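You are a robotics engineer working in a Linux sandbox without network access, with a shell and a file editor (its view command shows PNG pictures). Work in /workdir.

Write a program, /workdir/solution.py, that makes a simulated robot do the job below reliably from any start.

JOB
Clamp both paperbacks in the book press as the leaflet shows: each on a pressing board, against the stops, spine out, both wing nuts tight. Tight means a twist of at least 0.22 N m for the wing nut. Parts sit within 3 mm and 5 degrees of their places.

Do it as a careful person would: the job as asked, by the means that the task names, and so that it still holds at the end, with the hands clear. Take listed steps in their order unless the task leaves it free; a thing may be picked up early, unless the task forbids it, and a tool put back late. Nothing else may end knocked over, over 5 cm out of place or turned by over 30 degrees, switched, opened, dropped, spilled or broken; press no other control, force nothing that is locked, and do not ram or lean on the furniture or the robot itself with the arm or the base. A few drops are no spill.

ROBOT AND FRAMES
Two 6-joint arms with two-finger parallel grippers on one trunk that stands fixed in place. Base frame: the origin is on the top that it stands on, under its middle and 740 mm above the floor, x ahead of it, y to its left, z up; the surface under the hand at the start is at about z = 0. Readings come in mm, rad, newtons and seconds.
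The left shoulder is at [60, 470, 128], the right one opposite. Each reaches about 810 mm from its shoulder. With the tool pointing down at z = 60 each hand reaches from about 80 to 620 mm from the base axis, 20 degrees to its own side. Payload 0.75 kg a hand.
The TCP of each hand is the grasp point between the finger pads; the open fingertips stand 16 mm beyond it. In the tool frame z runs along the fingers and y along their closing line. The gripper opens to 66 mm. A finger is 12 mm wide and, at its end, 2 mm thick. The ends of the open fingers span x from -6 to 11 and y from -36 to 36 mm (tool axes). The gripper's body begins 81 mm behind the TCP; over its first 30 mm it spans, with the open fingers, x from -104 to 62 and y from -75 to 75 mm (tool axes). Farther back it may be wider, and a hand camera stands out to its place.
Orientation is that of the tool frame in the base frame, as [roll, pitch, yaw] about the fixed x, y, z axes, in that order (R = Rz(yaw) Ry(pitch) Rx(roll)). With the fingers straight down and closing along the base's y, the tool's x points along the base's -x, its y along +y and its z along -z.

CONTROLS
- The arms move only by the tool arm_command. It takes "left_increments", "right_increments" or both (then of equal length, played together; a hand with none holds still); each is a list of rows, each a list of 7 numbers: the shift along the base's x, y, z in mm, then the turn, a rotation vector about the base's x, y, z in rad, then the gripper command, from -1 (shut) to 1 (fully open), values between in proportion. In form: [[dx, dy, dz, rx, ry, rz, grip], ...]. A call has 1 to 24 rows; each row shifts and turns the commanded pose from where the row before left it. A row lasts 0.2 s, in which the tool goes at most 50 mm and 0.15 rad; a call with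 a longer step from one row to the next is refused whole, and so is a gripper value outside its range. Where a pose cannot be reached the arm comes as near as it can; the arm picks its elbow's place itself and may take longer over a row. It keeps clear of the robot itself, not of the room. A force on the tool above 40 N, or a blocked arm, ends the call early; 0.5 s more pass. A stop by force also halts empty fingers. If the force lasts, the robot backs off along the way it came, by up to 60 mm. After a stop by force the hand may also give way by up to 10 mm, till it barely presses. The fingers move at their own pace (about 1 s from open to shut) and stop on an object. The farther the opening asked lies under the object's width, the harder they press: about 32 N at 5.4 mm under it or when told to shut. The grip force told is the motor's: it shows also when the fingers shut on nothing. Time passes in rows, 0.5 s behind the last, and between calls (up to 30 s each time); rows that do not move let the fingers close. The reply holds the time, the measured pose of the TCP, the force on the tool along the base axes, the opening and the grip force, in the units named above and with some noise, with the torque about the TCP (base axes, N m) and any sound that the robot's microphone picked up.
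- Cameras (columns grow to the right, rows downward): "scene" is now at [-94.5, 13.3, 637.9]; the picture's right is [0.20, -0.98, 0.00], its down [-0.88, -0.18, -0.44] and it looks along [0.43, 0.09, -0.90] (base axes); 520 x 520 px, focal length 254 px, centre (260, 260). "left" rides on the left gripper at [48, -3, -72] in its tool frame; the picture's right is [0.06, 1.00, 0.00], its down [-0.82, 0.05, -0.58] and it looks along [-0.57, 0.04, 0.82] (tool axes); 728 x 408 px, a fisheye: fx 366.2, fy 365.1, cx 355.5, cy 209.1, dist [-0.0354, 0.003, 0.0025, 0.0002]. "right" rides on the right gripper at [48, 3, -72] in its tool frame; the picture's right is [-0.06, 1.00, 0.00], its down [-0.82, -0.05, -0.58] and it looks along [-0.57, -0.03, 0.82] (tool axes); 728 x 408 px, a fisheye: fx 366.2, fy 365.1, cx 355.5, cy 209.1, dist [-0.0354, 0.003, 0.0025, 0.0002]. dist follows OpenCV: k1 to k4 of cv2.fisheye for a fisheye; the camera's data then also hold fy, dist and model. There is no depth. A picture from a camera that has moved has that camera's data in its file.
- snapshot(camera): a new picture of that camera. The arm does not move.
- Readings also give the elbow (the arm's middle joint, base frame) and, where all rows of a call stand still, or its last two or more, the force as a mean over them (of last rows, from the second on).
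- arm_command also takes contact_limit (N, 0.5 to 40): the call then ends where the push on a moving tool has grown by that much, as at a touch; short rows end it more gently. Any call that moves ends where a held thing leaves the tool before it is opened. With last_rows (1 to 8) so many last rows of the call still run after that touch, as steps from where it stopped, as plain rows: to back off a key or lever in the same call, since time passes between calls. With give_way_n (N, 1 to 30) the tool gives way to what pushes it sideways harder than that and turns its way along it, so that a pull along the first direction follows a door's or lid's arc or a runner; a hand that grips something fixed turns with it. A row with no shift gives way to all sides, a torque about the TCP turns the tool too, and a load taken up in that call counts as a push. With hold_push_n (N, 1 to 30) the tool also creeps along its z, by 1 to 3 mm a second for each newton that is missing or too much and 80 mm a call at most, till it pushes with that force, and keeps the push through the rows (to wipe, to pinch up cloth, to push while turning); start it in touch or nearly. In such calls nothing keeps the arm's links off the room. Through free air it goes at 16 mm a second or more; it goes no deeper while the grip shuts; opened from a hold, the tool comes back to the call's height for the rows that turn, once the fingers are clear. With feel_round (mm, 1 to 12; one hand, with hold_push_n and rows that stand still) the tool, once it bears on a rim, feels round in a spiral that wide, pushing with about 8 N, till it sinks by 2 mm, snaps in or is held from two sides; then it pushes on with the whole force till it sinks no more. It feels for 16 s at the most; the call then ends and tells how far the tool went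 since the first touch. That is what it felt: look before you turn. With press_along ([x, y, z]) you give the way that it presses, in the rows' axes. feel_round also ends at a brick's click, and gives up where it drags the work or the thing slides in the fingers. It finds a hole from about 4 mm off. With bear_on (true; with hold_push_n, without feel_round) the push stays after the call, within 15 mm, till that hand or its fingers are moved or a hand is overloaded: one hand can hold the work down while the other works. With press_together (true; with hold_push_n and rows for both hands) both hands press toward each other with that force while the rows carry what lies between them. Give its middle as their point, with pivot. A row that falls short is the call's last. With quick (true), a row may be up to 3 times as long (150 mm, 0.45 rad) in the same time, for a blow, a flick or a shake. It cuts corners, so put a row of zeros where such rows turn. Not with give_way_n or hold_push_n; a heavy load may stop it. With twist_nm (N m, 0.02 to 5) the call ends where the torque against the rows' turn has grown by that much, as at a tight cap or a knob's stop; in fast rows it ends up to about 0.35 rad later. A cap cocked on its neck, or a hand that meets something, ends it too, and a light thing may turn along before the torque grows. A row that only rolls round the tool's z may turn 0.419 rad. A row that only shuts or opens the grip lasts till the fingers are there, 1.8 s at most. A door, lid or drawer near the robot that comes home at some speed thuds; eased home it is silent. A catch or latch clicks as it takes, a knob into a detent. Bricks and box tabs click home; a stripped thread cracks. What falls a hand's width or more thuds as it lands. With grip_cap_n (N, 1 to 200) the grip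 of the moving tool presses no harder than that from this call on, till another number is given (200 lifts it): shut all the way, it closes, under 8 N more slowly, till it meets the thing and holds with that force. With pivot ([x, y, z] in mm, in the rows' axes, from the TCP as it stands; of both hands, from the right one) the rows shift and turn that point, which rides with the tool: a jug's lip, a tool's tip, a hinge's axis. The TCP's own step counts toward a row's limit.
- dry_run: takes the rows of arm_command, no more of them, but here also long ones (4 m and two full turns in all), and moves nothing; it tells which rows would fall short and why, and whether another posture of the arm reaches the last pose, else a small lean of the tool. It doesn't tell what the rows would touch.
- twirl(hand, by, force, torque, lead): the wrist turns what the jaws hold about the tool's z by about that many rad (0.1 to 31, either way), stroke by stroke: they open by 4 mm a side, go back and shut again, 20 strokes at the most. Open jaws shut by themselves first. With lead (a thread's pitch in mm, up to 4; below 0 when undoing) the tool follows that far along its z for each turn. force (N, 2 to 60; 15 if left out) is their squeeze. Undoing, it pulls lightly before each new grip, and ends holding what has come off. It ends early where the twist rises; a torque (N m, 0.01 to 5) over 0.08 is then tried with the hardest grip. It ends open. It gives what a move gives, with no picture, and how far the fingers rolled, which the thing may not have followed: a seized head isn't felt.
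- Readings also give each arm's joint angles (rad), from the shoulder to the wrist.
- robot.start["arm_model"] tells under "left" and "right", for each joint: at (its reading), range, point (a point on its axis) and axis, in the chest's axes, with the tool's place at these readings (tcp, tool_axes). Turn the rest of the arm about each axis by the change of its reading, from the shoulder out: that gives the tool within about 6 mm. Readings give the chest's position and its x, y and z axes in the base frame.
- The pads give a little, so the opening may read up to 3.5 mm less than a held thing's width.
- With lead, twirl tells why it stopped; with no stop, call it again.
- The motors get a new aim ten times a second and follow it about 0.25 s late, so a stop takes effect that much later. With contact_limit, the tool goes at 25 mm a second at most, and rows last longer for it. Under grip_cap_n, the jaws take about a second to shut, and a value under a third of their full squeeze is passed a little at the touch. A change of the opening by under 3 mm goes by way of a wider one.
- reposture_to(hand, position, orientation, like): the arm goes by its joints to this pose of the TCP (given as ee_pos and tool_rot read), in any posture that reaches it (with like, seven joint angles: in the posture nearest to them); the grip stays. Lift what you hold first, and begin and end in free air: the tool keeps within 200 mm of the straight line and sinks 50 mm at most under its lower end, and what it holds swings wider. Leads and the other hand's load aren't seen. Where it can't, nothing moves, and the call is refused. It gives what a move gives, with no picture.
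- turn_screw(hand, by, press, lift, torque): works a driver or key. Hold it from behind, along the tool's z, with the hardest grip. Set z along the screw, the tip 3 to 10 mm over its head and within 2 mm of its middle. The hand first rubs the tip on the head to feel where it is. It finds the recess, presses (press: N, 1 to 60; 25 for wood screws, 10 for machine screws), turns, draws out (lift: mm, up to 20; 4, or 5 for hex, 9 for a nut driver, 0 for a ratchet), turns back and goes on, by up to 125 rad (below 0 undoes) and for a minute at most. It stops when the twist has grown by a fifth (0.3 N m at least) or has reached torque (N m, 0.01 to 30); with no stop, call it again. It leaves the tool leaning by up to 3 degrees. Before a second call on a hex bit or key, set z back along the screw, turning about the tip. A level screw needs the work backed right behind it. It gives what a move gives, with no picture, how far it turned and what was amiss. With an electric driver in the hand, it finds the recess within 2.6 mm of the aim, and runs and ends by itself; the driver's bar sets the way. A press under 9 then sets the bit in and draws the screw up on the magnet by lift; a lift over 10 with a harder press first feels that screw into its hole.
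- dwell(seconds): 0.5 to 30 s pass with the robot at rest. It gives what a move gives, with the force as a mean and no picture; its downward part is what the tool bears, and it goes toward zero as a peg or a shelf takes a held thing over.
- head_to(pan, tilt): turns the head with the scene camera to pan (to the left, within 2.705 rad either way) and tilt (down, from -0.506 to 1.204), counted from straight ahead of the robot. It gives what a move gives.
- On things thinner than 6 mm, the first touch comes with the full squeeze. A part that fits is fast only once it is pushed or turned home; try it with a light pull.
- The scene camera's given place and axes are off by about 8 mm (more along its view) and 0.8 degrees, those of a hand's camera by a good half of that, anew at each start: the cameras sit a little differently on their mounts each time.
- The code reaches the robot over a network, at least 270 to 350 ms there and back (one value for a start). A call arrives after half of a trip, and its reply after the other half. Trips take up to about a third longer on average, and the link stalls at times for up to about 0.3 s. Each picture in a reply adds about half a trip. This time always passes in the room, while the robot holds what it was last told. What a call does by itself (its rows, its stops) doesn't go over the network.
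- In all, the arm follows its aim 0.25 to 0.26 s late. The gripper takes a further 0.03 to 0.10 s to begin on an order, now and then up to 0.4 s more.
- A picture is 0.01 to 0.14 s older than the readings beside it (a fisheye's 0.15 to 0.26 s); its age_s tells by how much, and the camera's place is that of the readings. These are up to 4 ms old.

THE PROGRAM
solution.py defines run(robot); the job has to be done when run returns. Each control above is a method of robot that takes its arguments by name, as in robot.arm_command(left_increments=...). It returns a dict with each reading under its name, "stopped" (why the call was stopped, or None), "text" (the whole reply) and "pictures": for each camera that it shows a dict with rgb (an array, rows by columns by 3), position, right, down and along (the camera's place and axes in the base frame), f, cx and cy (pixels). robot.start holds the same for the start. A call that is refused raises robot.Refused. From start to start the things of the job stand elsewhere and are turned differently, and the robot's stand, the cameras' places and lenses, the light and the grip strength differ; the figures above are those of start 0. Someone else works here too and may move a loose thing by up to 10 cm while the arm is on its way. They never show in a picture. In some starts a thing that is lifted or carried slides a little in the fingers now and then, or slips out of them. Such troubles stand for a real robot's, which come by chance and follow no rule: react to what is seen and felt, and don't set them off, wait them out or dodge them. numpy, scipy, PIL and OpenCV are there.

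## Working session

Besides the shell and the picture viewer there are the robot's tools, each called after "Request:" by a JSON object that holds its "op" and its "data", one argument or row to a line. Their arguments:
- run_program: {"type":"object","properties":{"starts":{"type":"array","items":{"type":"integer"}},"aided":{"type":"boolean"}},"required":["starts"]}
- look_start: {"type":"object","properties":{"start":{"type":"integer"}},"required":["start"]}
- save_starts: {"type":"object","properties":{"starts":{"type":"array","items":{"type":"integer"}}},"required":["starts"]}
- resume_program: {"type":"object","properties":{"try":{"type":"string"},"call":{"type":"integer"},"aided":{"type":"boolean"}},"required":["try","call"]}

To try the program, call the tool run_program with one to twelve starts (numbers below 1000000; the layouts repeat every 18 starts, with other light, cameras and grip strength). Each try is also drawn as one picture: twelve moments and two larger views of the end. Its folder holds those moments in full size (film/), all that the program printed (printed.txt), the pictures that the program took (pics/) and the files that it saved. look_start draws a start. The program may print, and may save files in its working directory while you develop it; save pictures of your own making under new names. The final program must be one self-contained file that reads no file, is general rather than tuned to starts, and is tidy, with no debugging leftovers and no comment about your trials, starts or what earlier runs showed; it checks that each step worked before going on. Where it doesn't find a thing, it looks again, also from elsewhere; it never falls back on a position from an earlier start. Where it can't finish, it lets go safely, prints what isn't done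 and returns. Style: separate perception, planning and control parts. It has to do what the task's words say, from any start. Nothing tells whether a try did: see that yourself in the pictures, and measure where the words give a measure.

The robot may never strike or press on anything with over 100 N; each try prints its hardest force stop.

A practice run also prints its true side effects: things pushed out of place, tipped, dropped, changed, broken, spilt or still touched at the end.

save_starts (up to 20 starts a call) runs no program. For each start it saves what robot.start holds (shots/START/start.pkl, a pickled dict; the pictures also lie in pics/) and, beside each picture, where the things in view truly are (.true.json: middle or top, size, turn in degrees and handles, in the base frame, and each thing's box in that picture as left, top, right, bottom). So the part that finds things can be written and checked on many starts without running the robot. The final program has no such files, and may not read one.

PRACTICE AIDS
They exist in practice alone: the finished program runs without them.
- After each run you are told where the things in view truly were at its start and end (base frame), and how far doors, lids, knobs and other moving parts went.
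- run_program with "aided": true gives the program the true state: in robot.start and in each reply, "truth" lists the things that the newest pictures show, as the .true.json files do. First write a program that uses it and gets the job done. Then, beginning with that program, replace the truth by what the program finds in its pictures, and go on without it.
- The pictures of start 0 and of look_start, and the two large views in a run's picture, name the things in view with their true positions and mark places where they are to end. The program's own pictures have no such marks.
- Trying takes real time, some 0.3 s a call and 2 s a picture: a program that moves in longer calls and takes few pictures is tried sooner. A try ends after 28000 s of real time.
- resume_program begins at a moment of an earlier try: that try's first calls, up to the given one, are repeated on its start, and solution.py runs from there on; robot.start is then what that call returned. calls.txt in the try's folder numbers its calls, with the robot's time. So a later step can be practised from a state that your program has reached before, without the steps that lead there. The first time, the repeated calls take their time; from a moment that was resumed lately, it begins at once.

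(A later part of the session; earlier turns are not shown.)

```bash
cd /workdir && cat src/i_plan.py src/e2_eyes.py
```

```text
# ============================================================================
# Planning: which hand takes a thing how, and where it hands the thing over
# ============================================================================

# A thing's poses that one grasp has to serve, the first being where it rests
Stop = collections.namedtuple("Stop", "poses cost")
Leg = collections.namedtuple("Leg", "hand grasp stop final")

# Turning a nut with the fingertips: their gap, the roll before they meet the wings, and the wrist's range
STROKE_GAP, FREE_ROLL, ROLL_END = 24.0, 52 * DEG, 2.9


def stop_at(pose, cost=0.0, rise=40.0):
    return Stop(np.array([pose, shift(rise / 2 * Z) @ pose, shift(rise * Z) @ pose]), cost)


def nearer_hand(point):
    return HANDS[int(point[1] < 0)]


def lowest(shape, pose):
    return carry(pose, shape.hull)[:, 2].min()


class Planner:
    """Chooses hands, grasps and places by reach and by room."""

    LOW_THINGS, REGRASP = 36.0, 7.0
    BODY = np.array([(62, 22, -62), (-104, 30, -81), (40, 75, -81), (-40, 75, -81)])

    def __init__(self, world, router):
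        self.world, self.router = world, router

    def strain(self, hand, tools):
        """How awkward these tool poses are; infinite where the arm can't take them."""
        joints, spare = self.world.joints_for(hand, tools.reshape(-1, 4, 4))
        up, height = tools[..., 2, :3].reshape(-1, 3), tools[..., 2, 3].ravel()
        body = height + (up[:, [0, 2]] @ self.BODY[:, [0, 2]].T - np.abs(up[:, 1:2]) * self.BODY[:, 1]).min(1)
        room = self.world.drives[hand].arm.room(joints)
        cost = np.maximum(60 - spare, 0) / 10 + 5 * np.maximum(0.35 - room, 0) + np.arccos(np.clip(-up[:, 2], -1, 1))
        cost += np.maximum(np.abs(joints[:, 3]) - 1, 0) + np.maximum(70 - body, 0) / 20
        return np.where(self.router.allows(hand, joints, spare) & (body > self.LOW_THINGS), cost, np.inf).reshape(tools.shape[:-2])

    def roomy(self, hand, tools, gap, but=(), margin=3.0):
        """Whether the hand and its forearm keep off the things at all these tool poses."""
        obstacles = self.router.obstacles(but)
        return all(self.router.room(self.router.limbs(hand, joints, gap), obstacles, -margin - 3) > margin
                   for joints in self.world.joints_for(hand, tools)[0])

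    def choose(self, options, but=(), gap=66.0, margin=3.0):
        """Of (cost, hand, tool poses) the cheapest that can be done, as (hand, tool poses)."""
        options = [(cost + self.strain(hand, np.array(tools)).max(), hand, tools) for cost, hand, tools in options]
        for cost, hand, tools in sorted(options, key=lambda option: option[0]):
            if np.isfinite(cost) and self.roomy(hand, tools, gap, but, margin):
                return hand, tools
        return None, None

    def viewpoint(self, hand, point, distance, unlike=()):
        """A tool pose from which the hand's camera looks at a point, near the present one or unlike others."""
        options, now = [], self.world.tool(hand)
        for heading, lean in itertools.product(np.arange(0, 360, 30) * DEG, np.array([0, 20, 35]) * DEG):
            tool = turn(heading * Z) @ turn(lean * Y) @ pointing(0 * Z, Y, -Z)
            tool = shift(point - carry(tool @ MOUNTS[hand], distance * Z)) @ tool
            turns = [separation(tool, other)[1] for other in unlike]
            options.append((-3 * min(*turns, 1.6) if turns else 2 * separation(tool, now)[1], hand, [tool]))
        _, tools = self.choose(options, margin=25.0)
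        return tools and tools[0]

    def turner(self, nut):
        """The hand that can roll right round with its fingertips at a nut, and its lean as a rotation vector."""
        leans = [0 * Z] + [lean * DEG * np.array([np.cos(heading), np.sin(heading), 0])
                           for lean in range(4, 33, 4) for heading in np.arange(0, 360, 15) * DEG]
        options = []
        for hand, lean in itertools.product(HANDS, leans):
            tool = between_wings(self.world.pose(nut), lean)
            rolls = np.linspace(-ROLL_END, ROLL_END, 12) - self.world.joints_for(hand, tool)[0][5]
            options.append((60 * lean @ lean, hand, [tool @ turn(roll * Z) for roll in rolls]))
        hand, tools = self.choose(options, [nut], STROKE_GAP)
        return hand, hand and angle_between(tools[0][:3, 2], -Z) * unit(np.cross(tools[0][:3, 2], Z))

    def pusher(self, book, face, way, gap):
        """The hand that can push a book's face so far up to this pose, and its pose in the face's frame."""
        options = [(cost, hand, [face @ tool, face @ shift(-(way + 14) * Y) @ tool]) for hand in HANDS for cost, tool in pushes(book, gap)]
        hand, tools = self.choose(options, [book], gap)
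        return hand, hand and inverse(face) @ tools[0]

    def free_places(self, thing, bare):
        """Stops on the bare table where a thing may be set down."""
        places = np.array(list(itertools.product(range(-20, 500, 30), range(-300, 301, 30), [0])))
        stops = []
        for rest, yaw in itertools.product(thing.rests, np.arange(0, 360, 30) * DEG):
            pose = turn(yaw * Z) @ rest
            footprint = carry(pose, thing.shape.hull) * (1, 1, 0)
            stops += [stop_at(shift(place) @ pose, self.REGRASP) for place in places[bare(places[:, None] + footprint).all(1)]]
        return stops

    def next_leg(self, thing, targets, between=()):
        """The first leg of the cheapest way that takes a thing to one of the targets, by way of other places if need be."""
        pose, holder = self.world.pose(thing), self.world.holder(thing)
        ways = [(hand, grasp) for hand in HANDS for grasp in thing.grasps]
        if holder:
            tool = inverse(self.world.values[thing])
            alike = min(range(len(ways)), key=lambda i: np.dot((1, 60), separation(ways[i][1].pose, tool)))
            ways.append((holder, ways[alike][1]._replace(pose=tool)))
        stops = [stop_at(pose), *targets, *between]
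        final = np.isin(np.arange(len(stops)), np.arange(len(targets)) + 1)
        poses, costs = np.array([stop.poses for stop in stops]), np.array([stop.cost for stop in stops])
        floors = np.array([min(lowest(thing.shape, stop.poses[0]), 12) for stop in stops])
        table = np.zeros((len(stops), len(ways)))
        for i, (hand, grasp) in enumerate(ways):
            tools = np.concatenate([poses @ grasp.pose, poses[:, :1] @ grasp.pose @ shift(-30 * Z)], axis=1)
            strain = self.strain(hand, tools).max(1)
            tips = tools[:, 0, 2, 3] + (tools[:, 0, 2, :3] @ FINGER_ENDS.T).min(1)
            as_held = bool(holder) and i == len(ways) - 1
            allowed = ((tips > floors - 2.5) | as_held) & (final | (strain < 4.5) | (np.arange(len(stops)) == 0))
            table[:, i] = np.where(allowed, strain + grasp.cost / 2, np.inf)
        if holder:
            table[0] = [np.inf] * (len(ways) - 1) + [0]
        for _ in range(400):
            chain = self.cheapest(table, costs, final)
            if chain is None:
                break
            tight = [(stop, way) for stop, way in chain
                     if not (holder and stop == 0)
                     and not self.serves(thing, stops[stop], *ways[way], -0.5 if final[stop] or stop == 0 else 12.0)]
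            if not tight:
                return Leg(*ways[chain[0][1]], stops[chain[1][0]], final[chain[1][0]])
            for stop, way in tight:
                table[stop, way] = np.inf
        return None

    def serves(self, thing, stop, hand, grasp, margin):
        """Whether there is room for a grasp at a stop."""
        return self.roomy(hand, stop.poses @ grasp.pose, grasp.opening, [thing], margin)

    @staticmethod
    def cheapest(table, costs, final):
        """The cheapest chain of (stop, way) pairs from stop 0 to a final stop."""
        to_go = np.where(final, costs, np.inf)
        for _ in range(2):
            held = (table + to_go[:, None]).min(0)
            to_go = np.where(final, costs, costs + (table + held).min(1))
            to_go[0] = np.inf
        stop, chain = 0, []
        while not final[stop]:
            held = (table + to_go[:, None]).min(0)
            way = (table[stop] + held).argmin()
            if not np.isfinite(table[stop, way] + held[way]):
                return None
            chain += [(stop, way), ((table[:, way] + to_go).argmin(), way)]
            stop = chain[-1][0]
        return chain


def plate_stops(press, height):
    """A board or the platen at its height in the press, either way round, and over the studs."""
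    return [Stop(np.array([press @ flat(0, 0, level, yaw) for level in (height + over, STUD_TOP, STUD_TOP + 12)]), cost)
            for yaw in (0, np.pi) for over, cost in ((6, 0.0), (12, 3 * Planner.REGRASP))]


def wiggle(size):
    """Shifts and turns that rub a plate's two holes round on the studs."""
    k = np.arange(1, 23)
    sizes = size * np.interp(k, (0, 4, 10, 19, 22), (0, 0, 1, 1, 0))
    return np.column_stack([0.8 * sizes * np.cos(1.05 * k), sizes * np.sin(1.05 * k), sizes * np.sin(0.65 * k) / 130])


def star(size, heading):
    """Shifts and turns that rub a plate to and fro, each time in another direction."""
    k = np.arange(1, 23)
    sizes = size * np.interp(k, (0, 2, 19, 22), (0, 1, 1, 0))
    out, headings = sizes * np.sin(2 * np.pi * k / 7), heading + 0.15 * k
    return np.column_stack([out * np.cos(headings), out * np.sin(headings), sizes * np.sin(0.65 * k) / 325])


def guesses():
    """Shifts and turns at which to try a plate on the studs, the likeliest first."""
    steps = sorted(itertools.product((0, -1, 1), repeat=3), key=lambda step: np.abs(step).sum())
    return np.array([steps[0], *steps[:15]]) * (2.4, 2.4, DEG)


BOOK_SHORT, BOOK_RETREAT, END_GAP = 25.0, 34.0, 34.0


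def book_tilted(book, height, tilt):
    """In the press's frame: a book that stands on its fore edge, short of the stops, with the spine raised."""
    return turn(-tilt * X, np.array([0, STOP_Y - BOOK_SHORT, height])) @ shift(-BOOK_SHORT * Y) @ book_seat(book, height)


def book_seat(book, height):
    return shift(0, STOP_Y - BOOK_WIDTH / 2, height + book.shape.bounds[1, 2])


def book_stops(press, book, height):
    """A tilted book on its board, and where the hand would have it with the spine let down and in drawing back."""
    stops = []
    for tilt in np.array([30, 37, 44, 51, 58]) * DEG:
        tilted, spine = book_tilted(book, height, tilt), -BOOK_WIDTH / 2 * Y
        lowered = shift(carry(book_tilted(book, height, 0) - tilted, spine) - 6 * Y) @ tilted @ shift(17 * Z)
        stops.append(Stop(press @ np.array([tilted, lowered, lowered @ shift(-BOOK_RETREAT * Y)]), abs(tilt - 37 * DEG) * 6))
    return stops


def book_face(side):
    """In a book's frame, the middle of its spine (side 0) or of an end, with y pointing into the book."""
    return flat(side * BOOK_LENGTH / 2, 0, 0, side * np.pi / 2) if side else shift(0, -BOOK_WIDTH / 2, 0)


def pushes(book, gap):
    """Tool poses, in a face's frame, that meet a book with both fingertips so far apart; each with its cost."""
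    options, thickness = [], np.ptp(book.shape.bounds[:, 2])
    for turned, lean, cant in itertools.product((0, 1), np.array([-30, -20, -10, 0, 10, 22, 35, 50, 60]) * DEG, (0, -7, 7)):
        tool = turn(cant / gap * Y) @ turn(lean * X) @ pointing(0 * Z, (2 * turned - 1) * X, -Z)
        bulge = (thickness / 2 + 2) * max(np.tan(FINGER_TAPERS[turned] - lean), 0)
        tool = shift((0, -bulge, -2 + abs(cant) / 4) - carry(tool, FINGER_ENDS[turned])) @ tool
        options.append((2 * abs(lean - 22 * DEG) + bulge / 4 + abs(cant) / 3 + 2.5 * turned, tool))
    return options


def on_stud(side, level, yaw=0.0):
    return flat(side * STUD_X, 0, level, yaw)


def nut_stops(press, sides):
    """A nut on one of these studs at any turn: where its thread starts, and over the stud."""
    return [Stop(press @ np.array([on_stud(side, level, yaw) for level in (THREAD_START, STUD_TOP + 8, STUD_TOP + 24)]), 0.0)
            for side in sides for yaw in np.arange(0, 360, 15) * DEG]


def between_wings(nut, lean):
    """The tool pose with the fingertips on either side of a nut's hub, leaning by a rotation vector."""
    height = 11 + 9 * np.linalg.norm(lean)
    return shift(carry(nut, height * Z)) @ turn(lean) @ flat(0, 0, FINGERTIP, yaw_of(nut)) @ pointing(0 * Z, Y, -Z)


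class Eyes:
    """Takes pictures and keeps the world's estimate up with them."""

    def __init__(self, link, world):
        self.link, self.world, self.doubtful = link, world, {}
        pictures = link.readings["pictures"]
        self.white = {name: table_colour(data["rgb"]) for name, data in pictures.items()}

    def picture(self, name, mask=True):
        picture = Picture(self.link.call("snapshot", camera=name)["pictures"][name], self.white[name])
        picture.name, world = name, self.world
        if name == "scene":
            camera = inverse(world.camera(name, picture))
            for hand, drive in world.drives.items():
                for shape, pose in drive.arm.links(drive.joints + world.values[hand, "offsets"], 38.0):
                    picture.cover(carry(camera @ pose, list(itertools.product(*shape.bounds.T))))
        elif mask:
            for side in (-1, 1):
                picture.cover(carry(inverse(world.values[name, "mount"]), on_finger(FINGER, world.drives[name].gap, side)))
        return picture

    def screens(self, picture, but=()):
        """What may hide a thing from the camera, with poses in the camera's frame."""
        world = self.world
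        solids = [(thing.shape, world.pose(thing)) for thing in world.things if thing not in but]
        solids += [(hand_shape(round(drive.gap)), world.tool(hand)) for hand, drive in world.drives.items() if hand != picture.name]
        camera = inverse(world.camera(picture.name, picture))
        return [(shape, camera @ pose) for shape, pose in solids]

    def check_fingers(self, hand):
        """Finds where the camera sits on a hand from the outline of the open fingers."""
        picture = self.picture(hand, mask=False)
        expected, rates = self.world.relation(hand, picture, hand)
        doubt = 2 * rates @ self.world.covariance @ rates.T + spread(0.3, 0.2)
        fit = match(picture, fingers_shape(self.world.drives[hand].gap), expected, doubt)
        if fit.share > 0.7:
            self.world.absorb(fit, hand, picture, hand)
        return fit.share > 0.7

    def taken(self, thing, pose, sight=0 * Z):
        """Whether another thing of the same kind is at this pose, or a loose one on this line of sight through it."""
        middle = thing.shape.bounds.mean(0)
        for other in self.world.things:
            if other is not thing and other.name == thing.name:
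                off = carry(pose - self.world.pose(other), middle)
                off -= (other not in self.world.carrier) * (off @ sight) * sight
                if np.linalg.norm(off) < 25 or clearance(thing.shape, pose, other.shape, self.world.pose(other)) < -2:
                    return True
        return False

    def see(self, picture, thing, roving=True):
        """Looks for a thing about where it should be; if roving, also where it may have got to."""
        world, screens = self.world, self.screens(picture, [thing])
        expected, rates = relation = world.relation(picture.name, picture, thing)
        doubt = 2 * rates @ world.covariance @ rates.T + spread(0.5, 0.4)
        if world.holder(thing):
            leeway = spread((4, 1, 4), (2, 10, 2), inverse(world.values[thing]))
        elif thing in world.carrier:
            leeway = world.upright(thing, (6, 6, 4), (3, 3, 4))
        else:
            leeway = world.upright(thing, (40, 40, 4), (2.5, 2.5, 15))
        fit = match(picture, thing.shape, expected, doubt, screens)
        if roving and (fit.share < 0.75 or not fit.good):
            wider = match(picture, thing.shape, expected, doubt + leeway, screens)
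            if wider.good and wider.support > max(fit.support + 12, 10):
                fit = wider
        if not fit.good or self.taken(thing, world.camera(picture.name, picture) @ fit.pose):
            return None
        if world.weigh(fit, relation)[2] > 25:
            sure = fit.support >= 10 if thing in world.carrier else fit.share > 0.78 and fit.count > min(len(thing.shape.edges) / 7, 130)
            if not (roving and sure):
                return None
            world.doubt(thing, leeway)
        world.absorb(fit, picture.name, picture, thing)
        return fit

    def see_turn(self, picture, nut):
        """Finds how far a nut on its stud is turned, if the picture shows it at another turn than expected."""
        world, screens = self.world, self.screens(picture, [nut])
        expected, _ = world.relation(picture.name, picture, nut)
        doubt = spread((2, 2, 1), (1, 1, 10))
        fits = [match(picture, nut.shape, expected @ turn(angle * Z), doubt, screens) for angle in np.arange(6) * 30 * DEG]
        best = max(fits, key=lambda fit: (fit.good, fit.share))
        if best.good and best.share > max(fits[0].share + 0.1, 0.62):
            world.values[nut] = world.values[nut] @ turn(yaw_of(inverse(expected) @ best.pose) * Z)
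            world.doubt(nut, world.upright(nut, (0, 0, 0.3), (0, 0, 5)))

    def look(self, name, *things, besides=()):
        """Takes a picture and tells whether the things are all seen in it; others are used if they show."""
        picture = self.picture(name)
        for thing in things:
            if thing.spins and thing in self.world.carrier and not self.world.holder(thing):
                self.see_turn(picture, thing)
        seen = [self.see(picture, thing) for thing in things]
        for thing in besides:
            self.see(picture, thing, roving=False)
        return all(seen)

    def find(self, picture, things, floors=(10.0,), askew=1.0):
        """Searches the whole picture for things of one kind that aren't known, resting at about these heights."""
        world, missing = self.world, [thing for thing in things if thing not in self.world.values]
        if not missing:
            return
        camera, shape, screens = world.camera(picture.name, picture), things[0].shape, self.screens(picture)
        rests = [shift(floor * Z) @ rest for floor in floors for rest in things[0].rests]
        solids = [(other.shape, world.pose(other)) for other in world.things if other.rests]
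        for fit in discover(picture, camera, shape, rests, screens, askew):
            middle = carry(fit.pose, shape.bounds.mean(0))
            plain = fit.good and fit.share >= 0.7 and fit.count >= 40
            if not missing or not plain or self.taken(missing[0], camera @ fit.pose, camera[:3, :3] @ unit(middle)):
                continue
            room = min((clearance(shape, camera @ fit.pose, *solid) for solid in solids), default=np.inf)
            if room > -7:
                thing, pose = missing.pop(0), title_first(picture, fit.pose) if shape.colour in BOOK_THICK else fit.pose
                world.place(thing, camera @ pose, (40, 40, 11), (3, 3, 10))
                world.absorb(Fit(picture, shape, pose, pose, spread(8, 4), screens), picture.name, picture, thing)
                pixels = picture.focal[0] * np.ptp(shape.bounds[:, 0]) / np.linalg.norm(middle)
                self.doubtful[thing] = pixels < 32 or (picture.name == "scene" and room < 5)

    def vague(self, thing):
        """Whether a loose thing was too small or too close to others, where it was found, to tell how it lies."""
        return thing in self.world.values and thing not in self.world.carrier and self.doubtful[thing]

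    def bare_table(self, picture, margin):
        """A test of where this scene picture shows nothing but the table, with so many pixels of room round it."""
        bare = cv2.medianBlur(np.uint8(picture.tint("table") > 0.3), 3)
        bare = cv2.erode(cv2.morphologyEx(bare, cv2.MORPH_OPEN, np.ones((9, 9))), np.ones((2 * margin + 1,) * 2))
        camera = inverse(self.world.camera("scene", picture))
        return lambda points: picture.sample(np.float32(bare), picture.project(carry(camera, points))) > 0.5
```

```bash
cd /workdir && cat src/c_vision.py src/b2_things.py
```

```text
# ============================================================================
# Perception: matching shapes with pictures
# ============================================================================

# A colour runs from pale to deep in log(red / green) and log(blue / green), against the table's,
# within a width; then come the middle and the width of its log(brightness).
COLOURS = {
    "blue": ((-0.20, 0.28), (-0.60, 0.55), 0.08, -0.7, 1.6),
    "green": ((-0.28, -0.27), (-0.42, -0.45), 0.13, -0.7, 1.6),
    "pink": ((0.24, 0.07), (0.42, 0.12), 0.075, -0.5, 1.6),
    "board": ((0.21, -0.34), (0.30, -0.50), 0.08, -0.1, 0.6),
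    "wood": ((0.22, -0.19), (0.28, -0.26), 0.07, -0.9, 0.7),
    "brass": ((0.22, -0.9), (0.50, -1.9), 0.2, -0.9, 1.8),
    "finger": ((0.0, 0.0), (0.0, 0.1), 0.3, -2.2, 0.9),
    "table": ((0.01, -0.01), (-0.02, 0.04), 0.06, -0.1, 0.38),
}


def log_colours(rgb):
    red, green, blue = np.moveaxis(np.log(cv2.GaussianBlur(np.float32(rgb), (0, 0), 0.6) + 4), 2, 0)
    return np.dstack([red - green, blue - green, green])


def table_colour(rgb):
    """The commonest bright and nearly grey colour."""
    colours = log_colours(rgb)[::3, ::3].reshape(-1, 3)
    colours = colours[np.abs(colours[:, :2]).max(1) < 0.25]
    return np.median(colours[colours[:, 2] >= np.percentile(colours[:, 2], 75)], axis=0)


class Picture:
    """A camera picture with its lens."""

    def __init__(self, data, white):
        self.data, self.image = data, np.float32(data["rgb"])
        self.colours = log_colours(data["rgb"]) - white
        self.focal = np.array([data["f"], data.get("fy", data["f"])])
        self.centre = np.array([data["cx"], data["cy"]])
        rows, columns = np.indices(self.image.shape[:2])
        self.clear = np.float32(np.hypot(columns - self.centre[0], rows - self.centre[1]) < 375)
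        self.clear[:4] = self.clear[-4:] = self.clear[:, :4] = self.clear[:, -4:] = 0
        self.memory = {}

    @property
    def given_pose(self):
        u, _, vt = np.linalg.svd(np.column_stack([self.data[axis] for axis in ("right", "down", "along")]))
        return from_axes(*(u @ vt).T, self.data["position"])

    def stretch(self, angle):
        return np.polyval([*self.data["dist"][::-1], 1], angle ** 2)

    def project(self, points):
        if "dist" in self.data:
            off = np.hypot(points[..., 0], points[..., 1]) + 1e-9
            angle = np.minimum(np.arctan2(off, points[..., 2]), 1.7)
            scale = angle * self.stretch(angle) / off
        else:
            scale = 1 / np.maximum(points[..., 2], 1)
        return points[..., :2] * scale[..., None] * self.focal + self.centre

    def ray(self, pixel):
        plane = (pixel - self.centre) / self.focal
        off = np.linalg.norm(plane)
        angle = np.arctan(off)
        for _ in range(8 if "dist" in self.data else 0):
            angle = off / self.stretch(angle)
        return np.append(np.sin(angle) * unit(plane), np.cos(angle))

    @staticmethod
    def sample(image, pixels):
        layout = pixels.shape[:-1] + image.shape[2:]
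        if not pixels.size:
            return np.zeros(layout)
        return cv2.remap(image, np.float32(pixels).reshape(len(pixels), -1, 2), None, cv2.INTER_LINEAR).reshape(layout)

    def cover(self, points):
        """Leaves out what lies behind the convex body with these corners."""
        pairs = np.array(list(itertools.combinations(points, 2)))
        between = np.linspace(pairs[:, 0], pairs[:, 1], 5).reshape(-1, 3)
        outline = cv2.convexHull(np.int32(np.round(self.project(between))))
        cv2.fillConvexPoly(self.clear, outline, 0)
        cv2.polylines(self.clear, [outline], True, 0, 9)

    def tint(self, colour):
        """How well each pixel has this colour, from 0 to 1."""
        if colour not in self.memory:
            pale, deep, width, brightness, latitude = COLOURS[colour]
            off, run = self.colours[..., :2] - pale, np.subtract(deep, pale)
            off -= np.clip(off @ run / (run @ run), 0, 1)[..., None] * run
            distance = (off ** 2).sum(2) / width ** 2 + ((self.colours[..., 2] - brightness) / latitude) ** 2
            self.memory[colour] = np.float32(1 / (1 + (distance / 1.6) ** 3))
        return self.memory[colour]

    def slopes(self, colour, blur):
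        """The colour's gradient at a scale, 1 on a clean border, and whether the pixel counts."""
        if (colour, blur) not in self.memory:
            weight, smooth = (cv2.GaussianBlur(layer, (0, 0), blur) for layer in (self.clear, self.tint(colour) * self.clear))
            down, across = np.gradient(smooth / np.maximum(weight, 0.02))
            layers = np.dstack([2.5 * blur * across, 2.5 * blur * down, np.ones_like(down)])
            self.memory[colour, blur] = np.float32(layers * self.clear[..., None])
        return self.memory[colour, blur]


def screened(points, eye, boxes, slack):
    """Which points lie behind one of the boxes, as seen from the eye."""
    way = eye - points
    way = np.where(np.abs(way) < 1e-9, 1e-9, way)[:, None]
    a, b = (boxes[:, 0] + slack - points[:, None]) / way, (boxes[:, 1] - slack - points[:, None]) / way
    enter, leave = np.minimum(a, b).max(2), np.maximum(a, b).min(2)
    return ((enter < leave) & (leave > 0) & (enter < 1)).any(1)


class Sighting:
    """The edges that a shape shows at a pose in the camera's frame, and how they move with it."""

    def __init__(self, picture, shape, pose, screens=(), outline_only=False):
        self.picture, self.shape, self.pose = picture, shape, pose
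        eye, edges = inverse(pose)[:3, 3], shape.edges
        view = unit(eye - edges[:, :3])
        one, other = (edges[:, 6:9] * view).sum(1), (edges[:, 9:12] * view).sum(1)
        outline = one * other < 0
        keep = np.where(edges[:, 12] > 0, outline, np.maximum(one, other) > 0.05)
        outline &= edges[:, 13] > 0
        keep &= outline | (not outline_only)
        keep[keep] = ~screened(edges[keep, :3], eye, shape.boxes, 0.4)
        for screen, place in screens:
            there = inverse(place)
            keep[keep] = ~screened(carry(there @ pose, edges[keep, :3]), there[:3, 3], screen.boxes, 0.2)
        edges, self.outline = edges[keep], outline[keep]
        nudges = [shift(0, 0, 0)] + [from_twist(step) for step in np.diag([1e-2] * 3 + [1e-4] * 3)]
        self.pixels, *moved = picture.project(np.array([carry(pose @ nudge, edges[:, :3]) for nudge in nudges]))
        self.motion = np.stack(moved - self.pixels, axis=2) / ([1e-2] * 3 + [1e-4] * 3)
        self.along = unit((self.motion[..., :3] * edges[:, None, 3:6]).sum(2))
        outward = (self.motion[..., :3] * (edges[:, None, 6:9] + edges[:, None, 9:12])).sum(2)
        self.normals = self.along[:, ::-1] * (1, -1)
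        self.normals *= np.where((self.normals * outward).sum(1) < 0, -1, 1)[:, None]
        self.rates = (self.motion * self.normals[..., None]).sum(1)
        self.clear = picture.sample(picture.clear, self.pixels) > 0.9

    def span(self, root):
        """By how many pixels the edges move under twists with this root of their covariance."""
        return np.sqrt(((self.rates @ root) ** 2).sum(1).mean())

    def contrast(self, twists, blur):
        """For each twist, the evidence that the colour ends at the outline."""
        chosen = np.flatnonzero(self.outline)[::self.outline.sum() // 110 + 1]
        moves = (np.float32(twists) @ np.float32(self.motion[chosen].reshape(-1, 6).T)).reshape(len(twists), -1, 2)
        slopes = self.picture.sample(self.picture.slopes(self.shape.colour, blur), moves + np.float32(self.pixels[chosen]))
        weights = np.column_stack([-self.normals[chosen], np.full(len(chosen), -0.1)])
        return slopes.reshape(len(twists), -1) @ np.float32(weights.ravel()) / max(len(chosen), 1)

    def steepness(self, places):
        """How fast the picture changes across each edge sample, at places half a pixel apart."""
        lines = self.pixels[:, None] + np.r_[places[0] - 0.5, places, places[-1] + 0.5][:, None] * self.normals[:, None]
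        profile = sum(self.picture.sample(self.picture.image, lines + side * self.along[:, None]) for side in (-1.5, 0, 1.5)) / 3
        return np.linalg.norm(profile[:, 2:] - profile[:, :-2], axis=2), self.picture.sample(self.picture.clear, lines[:, 1:-1]) > 0.9

    def offsets(self, reach):
        """For each edge sample, how far off the likeliest edge lies in the picture, and its strength."""
        places = np.arange(-2 * reach - 0.5, 2 * reach + 0.6, 0.5)
        steep, clear = self.steepness(places)
        before, here, after, places = steep[:, :-2], steep[:, 1:-1], steep[:, 2:], places[1:-1]
        peaks = (here >= before) & (here > after) & clear[:, 1:-1]
        merit = peaks * here / (here + 25) * np.exp(-0.5 * (places / reach) ** 2)
        best = np.arange(len(merit)), merit.argmax(1)
        bend = np.minimum(before[best] - 2 * here[best] + after[best], -1e-6)
        offsets = places[best[1]] + 0.5 * np.clip(0.5 * (before[best] - after[best]) / bend, -1, 1)
        return offsets, np.clip((here[best] - 3) / 12, 0, 1) * (merit[best] > 0) * self.clear


def anneal(merit, span, count):
    """The best of random draws from a unit normal that close in till they move the picture by about a pixel."""
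    generator, best, scale = np.random.default_rng(0), np.zeros((1, 6)), 1.0
    while True:
        draws = np.vstack([best, best[generator.integers(len(best), size=count)] + scale * generator.normal(size=(count, 6))])
        merits = merit(draws, span * scale) - 0.003 * (draws ** 2).sum(1)
        best = draws[np.argsort(-merits)[:max(4, count // 100)]]
        if span * scale < 2.5:
            return merits.max(), best[0]
        scale /= 2


def search(picture, shape, pose, covariance, screens=(), count=2400):
    """The pose within the covariance whose outline follows the shape's colour best."""
    sighting, root = Sighting(picture, shape, pose, screens, True), np.linalg.cholesky(covariance)
    if len(sighting.pixels) < 6:
        return -1.0, pose
    size = np.abs(np.linalg.det(np.cov(sighting.pixels.T))) ** 0.25

    def merit(draws, span):
        return sighting.contrast(draws @ root.T, 2 ** int(np.log2(np.clip(min(span, size) / 2.5, 1, 16))))

    best, draw = anneal(merit, sighting.span(root), count)
    return best * min(len(sighting.pixels) / 60, 1), pose @ from_twist(root @ draw)


def align(picture, shape, pose, covariance, screens=()):
    """The pose a few pixels off at which the most edges of any colour lie under the shape's."""
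    sighting, root = Sighting(picture, shape, pose, screens), np.linalg.cholesky(covariance)
    if sighting.clear.sum() < 6:
        return pose
    root = root * min(1, 6 / sighting.span(root))
    steep, clear = sighting.steepness(np.arange(-20, 20.1, 0.5))
    edges = np.float32(np.where(clear, steep / (steep + 10), 0.3)[sighting.clear])
    rates = np.float32(sighting.rates[sighting.clear] @ root)

    def merit(draws, span):
        columns = np.clip(np.float32(2 * draws) @ rates.T + 40.5, 0, 80).astype(int)
        return cv2.blur(edges, (2 * int(span / 2) + 1, 1))[np.arange(len(edges)), columns].mean(1)

    return pose @ from_twist(root @ anneal(merit, sighting.span(root), 1200)[1])


class Fit:
    """A shape's pose refined on the picture's edges, with what the picture says about it."""

    def __init__(self, picture, shape, pose, expected, covariance, screens=(), reaches=(4, 3, 2, 2, 1.5, 1.5, 1.2)):
        stiffness = np.linalg.inv(covariance)
        for reach in reaches:
            sighting = Sighting(picture, shape, pose, screens)
            offsets, strength = sighting.offsets(reach)
            pull, step = stiffness @ to_twist(inverse(pose) @ expected), np.zeros(6)
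            strength = strength * 2.5 * min(1, 80 / max(strength.sum(), 1))
            for _ in range(4):
                misses = offsets - sighting.rates @ step
                weights = strength / (1 + (2 * misses / reach) ** 2) ** 2
                self.information = sighting.rates.T @ (sighting.rates * weights[:, None])
                step = np.linalg.solve(self.information + stiffness, sighting.rates.T @ (weights * offsets) + pull)
            pose = pose @ from_twist(step)
        self.pose, self.gradient = pose, sighting.rates.T @ (weights * (offsets - sighting.rates @ step))
        self.surprise = to_twist(inverse(pose) @ expected) @ stiffness @ to_twist(inverse(pose) @ expected)
        self.count = int(sighting.clear.sum())
        border = sighting.outline & sighting.clear
        telling, hits = border if shape.glossy else sighting.clear, (np.abs(misses) < 1) & (strength > 0.2 * strength.max(initial=1e-6))
        self.share, self.contrast = hits[telling].sum() / max(telling.sum(), 1), 0.0
        if shape.colour and border.any():
            inside, outside = (picture.sample(picture.tint(shape.colour), sighting.pixels[border] + side * sighting.normals[border])
                               for side in (-1.8, 1.8))
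            self.contrast = float((inside - outside).mean())
        self.merit, self.support = self.share * self.contrast * min(self.count, 90), self.count * (self.share - 0.5)
        self.good = self.count >= 20 and self.share > 0.55 and self.contrast > (0.04 if self.support > 25 else 0.12)


def match(picture, shape, expected, covariance, screens=()):
    """Finds a shape about its expected pose in the camera's frame."""
    _, pose = search(picture, shape, expected, covariance, screens)
    _, pose = search(picture, shape, pose, covariance / 16, screens, 800)
    starts = [pose, align(picture, shape, pose, covariance, screens), align(picture, shape, expected, covariance, screens)]
    fits = [Fit(picture, shape, start, expected, covariance, screens) for start in starts]
    return max(fits, key=lambda fit: (fit.good, fit.support - fit.surprise))


def blobs(picture, camera, shape, height, most):
    """Places at a height over the table where the picture has much of a shape's colour."""
    size = np.sort(np.ptp(shape.bounds, axis=0))[1] * picture.focal[0] / (camera[2, 3] * 1.3)
    density = cv2.GaussianBlur(picture.tint(shape.colour) * picture.clear, (0, 0), max(1.5, size / 3))
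    window = np.ones((2 * int(size / 2) + 5,) * 2)
    peaks = np.argwhere((density == cv2.dilate(density, window)) & (density > 0.06))
    places = []
    for row, column in peaks[np.argsort(-density[tuple(peaks.T)])]:
        ray = camera[:3, :3] @ picture.ray(np.array([column, row]))
        place = camera[:3, 3] + ray * (height - camera[2, 3]) / min(ray[2], -1e-3)
        if -60 < place[0] < 760 and abs(place[1]) < 680 and np.hypot(*place[:2]) > 50:
            places.append(place)
    return places[:most]


def discover(picture, camera, shape, rests, screens=(), askew=1.0, most=8):
    """Fits of a shape that lies anywhere in view, about so many degrees off one of these resting poses, the best first."""
    middle, trials = shape.bounds.mean(0), []
    size = np.linalg.norm(np.ptp(shape.bounds, axis=0))
    for rest in rests:
        centre = carry(rest, middle)
        doubt = spread((size / 10, size / 10, 3 + askew), (askew, askew, 7), inverse(rest) @ shift(centre))
        for place, yaw in itertools.product(blobs(picture, camera, shape, centre[2], most), np.arange(0, 360, 20) * DEG):
            pose = inverse(camera) @ shift(place) @ turn(yaw * Z) @ shift(-centre) @ rest
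            trials.append((*search(picture, shape, pose, doubt, screens, 250), doubt))
    fits, tried = [], []
    for _, pose, doubt in sorted(trials, key=lambda trial: -trial[0]):
        gaps = [separation(pose, other) for other in tried]
        if len(tried) < 12 and all(distance > size / 8 or angle > 0.5 for distance, angle in gaps):
            tried.append(pose)
            fits.append(match(picture, shape, pose, doubt / 2, screens))
    return sorted(fits, key=lambda fit: -fit.merit)


def title_first(picture, pose):
    """A book's pose in the camera's frame, turned over if the title on its spine isn't at the -x end."""
    spine = np.array([[(end * x, -BOOK_WIDTH / 2, z) for x in range(8, 53, 2) for z in (-2, 0, 2)] for end in (-1, 1)])
    busy = picture.sample(np.float32(picture.colours[..., 2]), picture.project(carry(pose, spine))).std(1)
    return pose if busy[0] > busy[1] else pose @ turn(np.pi * Y)


def rack_under(green, pink):
    """The pose of the parts holder if the books at these poses stand in it, else None."""
    across = (pink - green)[:3, 3]
    normals = [np.sign(book[:3, 2] @ across) * book[:3, 2] for book in (green, pink)]
    if abs(np.linalg.norm(across) - 55) > 12 or max(angle_between(normal, across) for normal in normals) > 0.35:
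        return None
    frame = flat(*(green + pink)[:2, 3] / 2, 0, np.arctan2(*np.sum(normals, axis=0)[1::-1]))
    return frame @ shift(*-np.mean(list(RACK_SLOTS.values()), axis=0), 0)


def find_leaflet(picture, camera):
    """The pose of a sheet with three rows of three dark drawings, or None."""
    brightness = np.float32(picture.colours[..., 2])
    darkness = cv2.morphologyEx(brightness, cv2.MORPH_BLACKHAT, np.ones((25, 25)))
    ink = cv2.GaussianBlur(np.clip(darkness / 0.4, 0, 1), (0, 0), 1.5)
    places = np.array(list(itertools.product(range(300, 800, 8), range(-500, 500, 8), [0])))
    marks = np.vstack([leaflet_marks(0, 0), leaflet_marks(-52, -22), leaflet_marks(52, -22)])
    best, found = 0.62, None
    for yaw in np.arange(-150, -29, 5) * DEG:
        points = carry(inverse(camera), places[:, None] + carry(turn(yaw * Z), marks))
        seen = picture.sample(ink, picture.project(points))
        merit = seen[:, :9].mean(1) - seen[:, 9:].mean(1)
        if merit.max() > best:
            best, found = merit.max(), flat(*places[merit.argmax()], yaw)
    return found


def clutter_shape(bare, leaflet):
    """Whatever hides the back of the table on either side of the leaflet, in the base frame."""
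    shape, depths = Shape(), np.arange(520, 721, 10)
    for y in range(-690, 700, 30):
        if leaflet is None or abs(y - leaflet[1, 3]) > 280:
            open_to = depths[bare(np.outer(depths, X) + y * Y)].max(initial=510)
            shape.solid((open_to + 5, y - 15, 0), (740, y + 15, 105))
    return shape


Grasp = collections.namedtuple("Grasp", "pose width opening cost")
STANDING = turn(-np.pi / 2 * X)


class Thing:
    """Something on the table, with the poses that it may rest in and the ways to grasp it."""

    def __init__(self, name, shape, rests=(), grasps=(), spins=False):
        self.name, self.shape, self.rests, self.grasps, self.spins = name, shape, rests, grasps, spins

    def shun(self, failed):
        """Makes a grasp that failed, and those like it, dearer."""
        self.grasps = [grasp._replace(cost=grasp.cost + 6 * (np.dot((1, 60), separation(grasp.pose, failed.pose)) < 22))
                       for grasp in self.grasps]


def grasps_at(point, closing, along, leans, depth, width, spare, cost=0.0, sides=(1, -1)):
    """Grasps that meet a point at a depth behind the fingertips and lean about the closing line."""
    return [Grasp(pointing(point, side * closing, along) @ turn(lean * DEG * Y) @ shift(-2.3 * (depth < 10.5), 0, depth - FINGERTIP),
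                  width, min(width + spare, 66), cost + abs(lean) / 20)
            for side in sides for lean in leans]


def make_board():
    grasps = [grasp for end, (depth, cost) in itertools.product((-1, 1), ((10, 0.0), (5.9, 4.0)))
              for grasp in grasps_at((end * 91, 0, 4.5), -end * Y, -Z, [0], depth, 40, 16, cost, sides=[1])]
    return Thing("pressing board", eared_shape("board", BOARD_THICK), [shift(0, 0, 0)], grasps)


def make_platen():
    return Thing("platen", platen_shape(), [shift(0, 0, 0)], grasps_at((0, 0, 36), Y, -Z, range(-30, 31, 10), 16, 20, 30))


def make_book(colour):
    grasps = grasps_at((0, -BOOK_WIDTH / 2, 0), Z, Y, range(-45, 46, 15), 23, BOOK_THICK[colour], 26)
    return Thing(f"{colour} paperback", book_shape(colour), [shift(0, 0, BOOK_WIDTH / 2) @ STANDING], grasps)


def make_nut():
    """It is held by the tips of its wings or by its hub; in a tight spot with less opening, or by one wing."""
    grasps = grasps_at((0, 0, 18), X, -Z, [0], 11, NUT_SPAN, 17)
    grasps += grasps_at((0, 0, 18), X, -Z, (-30, -15, 15, 30), 9, NUT_SPAN, 17, 1.0)
    grasps += grasps_at((0, 0, 18), X, -Z, (-117, -90, -80, 80, 90, 117), 2.5, NUT_SPAN, 14, 3.0)
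    grasps += grasps_at((0, 0, 8), Y, -Z, (-30, -15, 0, 15, 30), 4, 16, 18, 2.0)
    grasps += grasps_at((0, 0, 18), X, -Z, (-155, -140, 140, 155), 2.5, NUT_SPAN, 14, 3.0)
    grasps += [grasp._replace(opening=grasp.width + 7, cost=grasp.cost + 5) for grasp in grasps]
    for side in (-1, 1):
        grasps += grasps_at((side * 16, 0, 18), Y, -Z, (-25, 0, 25), 5, 4, 11, 16.0)
    return Thing("wing nut", nut_shape(), [shift(0, 0, 0), shift(0, 0, 12.5) @ turn(117 * DEG * X)], grasps, spins=True)
```

```bash
cd /workdir && cat src/g_route.py src/f_drive.py src/h_hand.py
```

```text
# ============================================================================
# Planning: room to move
# ============================================================================

def box_distance(points, boxes):
    """The least distance of the points from the boxes; below 0 if one is inside."""
    out = np.abs(points[:, None] - boxes.mean(1)) - np.ptp(boxes, axis=1) / 2
    return (np.linalg.norm(np.maximum(out, 0), axis=2) + np.minimum(out.max(2), 0)).min()


def clearance(shape, pose, other, other_pose, enough=40.0):
    """The distance between two solids, up to what is enough."""
    least, relative = enough, inverse(other_pose) @ pose
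    for one, two, seen in ((shape, other, relative), (other, shape, inverse(relative))):
        points = carry(seen, one.hull)
        points = points[((points > two.bounds[0] - enough) & (points < two.bounds[1] + enough)).all(1)]
        if len(points):
            least = min(least, box_distance(points, two.boxes))
    return least


class Router:
    """Finds free ways for an arm among the things, the robot's body and the other arm."""

    SPARE_REACH, SPARE_ANGLE = 24.0, 0.1

    def __init__(self, world):
        self.world, self.body = world, body_shape([drive.arm.shoulder for drive in world.drives.values()])
        self.forearm = limb_shape(world.drives["left"].arm.fore)

    def limbs(self, hand, joints, gap, load=()):
        """The solids of an arm at these readings; load holds shapes with their poses in the tool frame."""
        frames = self.world.drives[hand].arm.frames(joints + self.world.values[hand, "offsets"])
        tool = frames[-1] @ self.world.values[hand, "slack"]
        return [(hand_shape(round(gap)), tool), (self.forearm, frames[2])] + [(shape, tool @ pose) for shape, pose in load]

    def load(self, hand, droop=0.0):
        """The held thing in the tool frame; if it is held far from its middle, also as it would hang after drooping."""
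        thing = self.world.held(hand)
        if not thing:
            return []
        pose = self.world.values[thing]
        overhang = carry(pose, thing.shape.bounds.mean(0))[0]
        angles = {0.0, -droop * np.sign(overhang) * (abs(overhang) > 60)}
        return [(thing.shape, turn(angle * Y) @ pose) for angle in angles]

    def obstacles(self, but=(), beside=None):
        """The solids in the room; with a hand named, also the arm that works beside it."""
        world = self.world
        solids = [(thing.shape, world.pose(thing)) for thing in world.things if thing not in but and not world.holder(thing)]
        for hand, drive in world.drives.items():
            if beside not in (hand, None):
                solids += self.limbs(hand, drive.joints, drive.gap, self.load(hand))
        return solids + [(self.body, np.eye(4))]

    @staticmethod
    def room(solids, obstacles, floor=0.0):
        heights = [carry(pose, shape.hull)[:, 2].min() - floor for shape, pose in solids]
        return min(heights + [clearance(*solid, *obstacle) for solid in solids for obstacle in obstacles])

    def allows(self, hand, joints, spare):
        within = self.world.drives[hand].arm.room(joints) > self.SPARE_ANGLE
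        return (spare > self.SPARE_REACH) & within & (joints[..., 4] > 0.25) & (np.abs(joints[..., 3]) < 2.2)

    def line(self, hand, start, goal):
        """Joint readings along the straight way between two tool poses."""
        distance, angle = separation(start, goal)
        count = int(max(distance / 6, angle / 0.04)) + 2
        return self.world.joints_for(hand, [blend(start, goal, share) for share in np.linspace(0, 1, count)])[0]

    def drawn_in(self, hand, pose):
        """A tool pose moved towards the shoulder as far as the arm's reach asks."""
        inward = unit((self.world.drives[hand].arm.shoulder - carry(pose, -200 * Z)) * (1, 1, 0))
        poses = np.array([shift(drawn * inward) @ pose for drawn in range(0, 300, 4)])
        return poses[np.argmax(self.world.joints_for(hand, poses)[1] > self.SPARE_REACH)]

    def way_out(self, hand, pose, height, aside):
        """The way from a tool pose up to a height and then aside towards the arm's shoulder, as legs."""
        top = self.drawn_in(hand, shift(max(height - pose[2, 3], 0) * Z) @ pose)
        outward = np.sign(self.world.drives[hand].arm.shoulder[1]) * Y
        return [self.line(hand, pose, top), self.line(hand, top, self.drawn_in(hand, shift(aside * outward) @ top))]

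    def plain_corners(self, hand, start, end):
        """Joint readings to pass between two others: none, or the arm folded."""
        middle = (start + end) / 2
        return [[], [np.array([middle[0], -0.45, 1.75, 0, 1.75, middle[5]])]]

    def far_corners(self, hand, start, end):
        """Joint readings over the table to pass between two others, with the wrist rolled before or after."""
        side = np.sign(self.world.drives[hand].arm.shoulder[1])
        places = itertools.product((280, 420), side * np.array([-100, 120]), (240, 340))
        corners = [self.world.joints_for(hand, self.drawn_in(hand, pointing(place, Y, -Z)))[0] for place in places]
        return [[np.append(corner[:5], roll)] for corner in corners for roll in (start[5], end[5])]

    def ways(self, hand, goal, corners):
        """Ways to a tool pose as legs of joint readings: direct, over ever greater heights, and round by the shoulder."""
        arm, ways = self.world.drives[hand].arm, []
        for aside, height in itertools.product((0, 130), (0, 200, 260, 320, 380)):
            out, back = (self.way_out(hand, pose, height, aside) for pose in (self.world.tool(hand), goal))
            for between in corners(hand, out[-1][-1], back[-1][-1]):
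                marks = [out[-1][-1], *between, back[-1][-1]]
                across = [np.linspace(a, b, int(np.abs(a - b).max() / 0.03) + 2) for a, b in zip(marks, marks[1:])]
                legs = out + across + [leg[::-1] for leg in back[::-1]]
                ways.append([leg for leg in legs if np.ptp(leg, axis=0).max() > 1e-4] or legs[-1:])
        return [legs for legs in ways if all(map(arm.can_follow, legs))]

    def route(self, hand, goal, droop=0.0):
        """The first way to a tool pose that keeps the widest margin; None if all are too tight."""
        drive, obstacles, load = self.world.drives[hand], self.obstacles(beside=hand), self.load(hand, droop)

        @functools.cache
        def room_and_place(joints):
            joints = np.array(joints)
            return self.room(self.limbs(hand, joints, drive.gap, load), obstacles, 25.0), drive.arm.tool(joints)[:3, 3]

        ends = [room_and_place(tuple(joints)) for joints in (drive.joints, self.world.joints_for(hand, goal)[0])]

        def free(joints, margin):
            room, place = room_and_place(tuple(joints))
            return room >= min([margin] + [near - 3 + margin / 160 * np.linalg.norm(place - end) for near, end in ends])

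        for corners, margins in ((self.plain_corners, (25, 15)), (self.far_corners, (15,)), (self.plain_corners, (8,)), (self.far_corners, (8,))):
            for margin, legs in itertools.product(margins, self.ways(hand, goal, corners)):
                if all(free(joints, margin) for leg in legs for joints in leg[::3]):
                    return legs
        return None


# ============================================================================
# Control: one arm's motion
# ============================================================================

class Link:
    """The robot with its newest readings."""

    def __init__(self, robot):
        self.robot, self.readings = robot, dict(robot.start)

    def call(self, control, **arguments):
        try:
            reply = getattr(self.robot, control)(**arguments)
        except self.robot.Refused as refusal:
            raise Trouble(f"{control} was refused: {refusal}") from refusal
        self.readings.update(reply)
        return reply


class Drive:
    """Moves an arm's joint readings along paths, leading each joint by its friction and its load."""

    BAND = np.array([1.3, 12.5, 4.5, 0.8, 3.5, 2.8]) / 1000
    NOTCH = np.array([0.9, 1.0, 1.2, 1.8, 1.8, 1.8]) / 1000
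    STIFFNESS = np.array([400, 380, 400, 150, 150, 60]) * 1000.0
    OPEN = 66.0

    def __init__(self, link, hand):
        self.link, self.hand = link, hand
        self.arm = Kinematics(link.readings["arm_model"][hand], link.readings["chest position"])
        self.aim, self.sag, self.lead = self.joints, np.zeros(6), np.zeros(6)
        self.opening, self.anchored = self.OPEN, False

    def read(self, name):
        return np.array(self.link.readings[f"{self.hand}_{name}"])

    @property
    def joints(self):
        return self.read("joint angles")[self.arm.used] * self.arm.signs

    @property
    def gap(self):
        return float(self.read("finger_gap"))

    def anchor(self):
        """Makes the commanded pose a known one again, as it isn't at first and after a stop."""
        if not self.anchored:
            self.anchored, aim = True, self.joints + self.sag
            pose, like = self.arm.tool(aim), self.read("joint angles").tolist()
            self.link.call("reposture_to", hand=self.hand, position=pose[:3, 3].tolist(), like=like,
                           orientation=Rotation.from_matrix(pose[:3, :3]).as_euler("xyz").tolist())
            self.aim, self.lead = aim, np.zeros(6)

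    def send(self, steps, **options):
        """Plays rows of shifts and turns; returns why they were stopped, if they were."""
        grip = float(np.clip(2 * self.opening / self.OPEN - 1, -1, 1))
        rows = [[*map(float, step), grip] for step in steps]
        for first in range(0, len(rows), 24):
            reply = self.link.call("arm_command", **{f"{self.hand}_increments": rows[first:first + 24]}, **options)
            if reply["stopped"]:
                self.aim, self.lead, self.anchored = self.joints, np.zeros(6), False
                return reply["stopped"]
        return None

    def open_to(self, opening):
        if opening != self.opening:
            self.opening = opening
            self.send(np.zeros((1, 6)))

    def roll(self, angle, pace=0.4, **options):
        """Turns the last joint alone, clockwise as seen from behind the tool."""
        count, axis = int(abs(angle) / pace) + 1, self.arm.tool(self.aim)[:3, 2]
        self.aim = self.aim + angle * np.eye(6)[5]
        return self.send([np.r_[0 * Z, axis * angle / count]] * count + [np.zeros(6)] * 2, **options)

    @property
    def twist(self):
        """The torque that the last joint gives, clockwise as seen from behind the tool."""
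        return float(-self.read("torque") @ self.arm.tool(self.joints)[:3, 2])

    def follow(self, path, touching=False, push=(0, 0, 0), rest=1, **options):
        """Passes through these joint readings, one to a row, while a push of the tool (N) builds up.

        In touch with something, a lag isn't taken for sag.
        """
        start = previous = self.joints
        pose, steps, plain = self.arm.tool(self.aim), [], self.aim - self.lead
        side = np.clip((plain - start - self.sag) / self.BAND, -1, 1)
        needed = np.abs(np.array(path) - start).max(0) > self.NOTCH
        lead = np.r_[push, np.cross(pose[:3, 3], push)] @ self.arm.screws(start) / self.STIFFNESS
        for joints, fresh in zip(path, np.minimum(np.arange(1, len(path) + 1) / min(len(path), 4), 1)):
            side = np.clip(side + 2 * (joints - previous) / self.NOTCH, -1, 1)
            self.aim = np.where(needed, joints + self.sag + side * self.BAND, plain) + fresh * lead + (1 - fresh) * self.lead
            previous, before, pose = joints, pose, self.arm.tool(self.aim)
            step = np.concatenate([pose[:3, 3] - before[:3, 3], rotation_of(pose @ inverse(before))])
            parts = int(max(np.linalg.norm(step[:3]) / 49, np.linalg.norm(step[3:]) / 0.149)) + 1
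            steps += [step / parts] * parts
        self.lead = lead
        stopped = self.send(steps + [np.zeros(6)] * rest, **options)
        if not touching and not stopped:
            lag = self.aim - self.joints
            slid = np.abs(self.joints - start) > 3 * self.NOTCH
            self.sag = np.where(slid, lag - side * self.BAND, np.clip(self.sag, lag - self.BAND, lag + self.BAND))
        return stopped


class Hand:
    """Moves a tool to true poses."""

    def __init__(self, name, world, router):
        self.name, self.world, self.router, self.drive = name, world, router, world.drives[name]

    @property
    def pose(self):
        return self.world.tool(self.name)

    @property
    def home(self):
        shoulder = self.drive.arm.shoulder
        return pointing((shoulder[0] + 210, 1.06 * shoulder[1], 300), Y, -Z)

    def paced(self, leg, pace):
        """A leg as rows of at most so many mm, that begin and end softly."""
        tools = [self.drive.arm.tool(joints) for joints in leg]
        gaps = np.array([separation(a, b) for a, b in zip(tools, tools[1:])])
        efforts = np.maximum.reduce([gaps[:, 0], 280 * gaps[:, 1], 260 * np.abs(np.diff(leg, axis=0)).max(1)])
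        along = np.append(0, np.cumsum(efforts + 1e-9))
        count = int(np.ceil(along[-1] / pace)) + 2 * (along[-1] > 12)
        speeds = np.minimum(np.minimum(np.arange(count), np.arange(count)[::-1]) + 1, 3)
        marks = along[-1] * np.cumsum(speeds) / speeds.sum()
        return list(np.column_stack([np.interp(marks, along, column) for column in np.transpose(leg)]))

    def holding_at(self, pose):
        """The tool pose that brings the held thing to this pose."""
        return pose @ inverse(self.world.values[self.world.held(self.name)])

    def go(self, path, **options):
        """Follows joint readings; goes on after an alarm about a lost load if the fingers still have it."""
        gap, load = self.drive.gap, self.world.held(self.name)
        stopped = self.drive.follow(path, **options)
        if stopped and "left the tool" in stopped and abs(self.drive.gap - gap) < 2:
            nearest = np.abs(np.array(path) - self.drive.joints).max(1).argmin()
            stopped = self.drive.follow(path[nearest:], **options)
        if load and (stopped or options.get("touching")):
            self.world.doubt(load, spread((0.8, 0.2, 0.8), (0.4, 2, 0.4), inverse(self.world.values[load])))
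        require(not stopped, f"the {self.name} hand was {stopped}")

    def travel(self, goal):
        """Goes to a pose in free air, or as near as the arm reaches, round what is in the way."""
        self.drive.anchor()
        goal = self.router.drawn_in(self.name, goal)
        legs = self.router.route(self.name, goal, 15 * DEG) or self.router.route(self.name, goal)
        require(legs, f"the {self.name} hand has no free way")
        self.go([row for leg in legs for row in self.paced(leg, 24.0 if self.world.held(self.name) else 34.0)], rest=2)

    def park(self):
        if separation(self.pose, self.home)[0] > 40:
            self.travel(self.home)

    def glide(self, *goals, pace=12.0, **options):
        """Goes along straight lines."""
        poses = [self.pose, *goals]
        path = np.vstack([self.router.line(self.name, a, b) for a, b in zip(poses, poses[1:])])
        require(np.abs(np.diff(path, axis=0)).max() < 0.3, f"the {self.name} arm can't follow the line")
        self.go(self.paced(path, pace), **options)

    def trace(self, poses, **options):
        """Passes through tool poses, one to a row, in touch with something."""
        self.go(self.world.joints_for(self.name, poses)[0], touching=True, **options)

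    def settle(self, goal, within=0.8, tries=4, lever=100.0):
        """Goes to a pose and corrects till it is off by no more than this sideways."""
        for _ in range(tries):
            off = goal[:3, 3] - self.pose[:3, 3]
            if max(np.hypot(*off[:2]), abs(off[2]) / 1.5, lever * separation(goal, self.pose)[1]) < within:
                break
            self.glide(goal, pace=8.0)

    def withdraw(self, distance):
        self.glide(self.router.drawn_in(self.name, self.pose @ shift(-distance * Z)))

    def lift(self, height, **options):
        self.glide(self.router.drawn_in(self.name, shift(height * Z) @ self.pose), **options)
```

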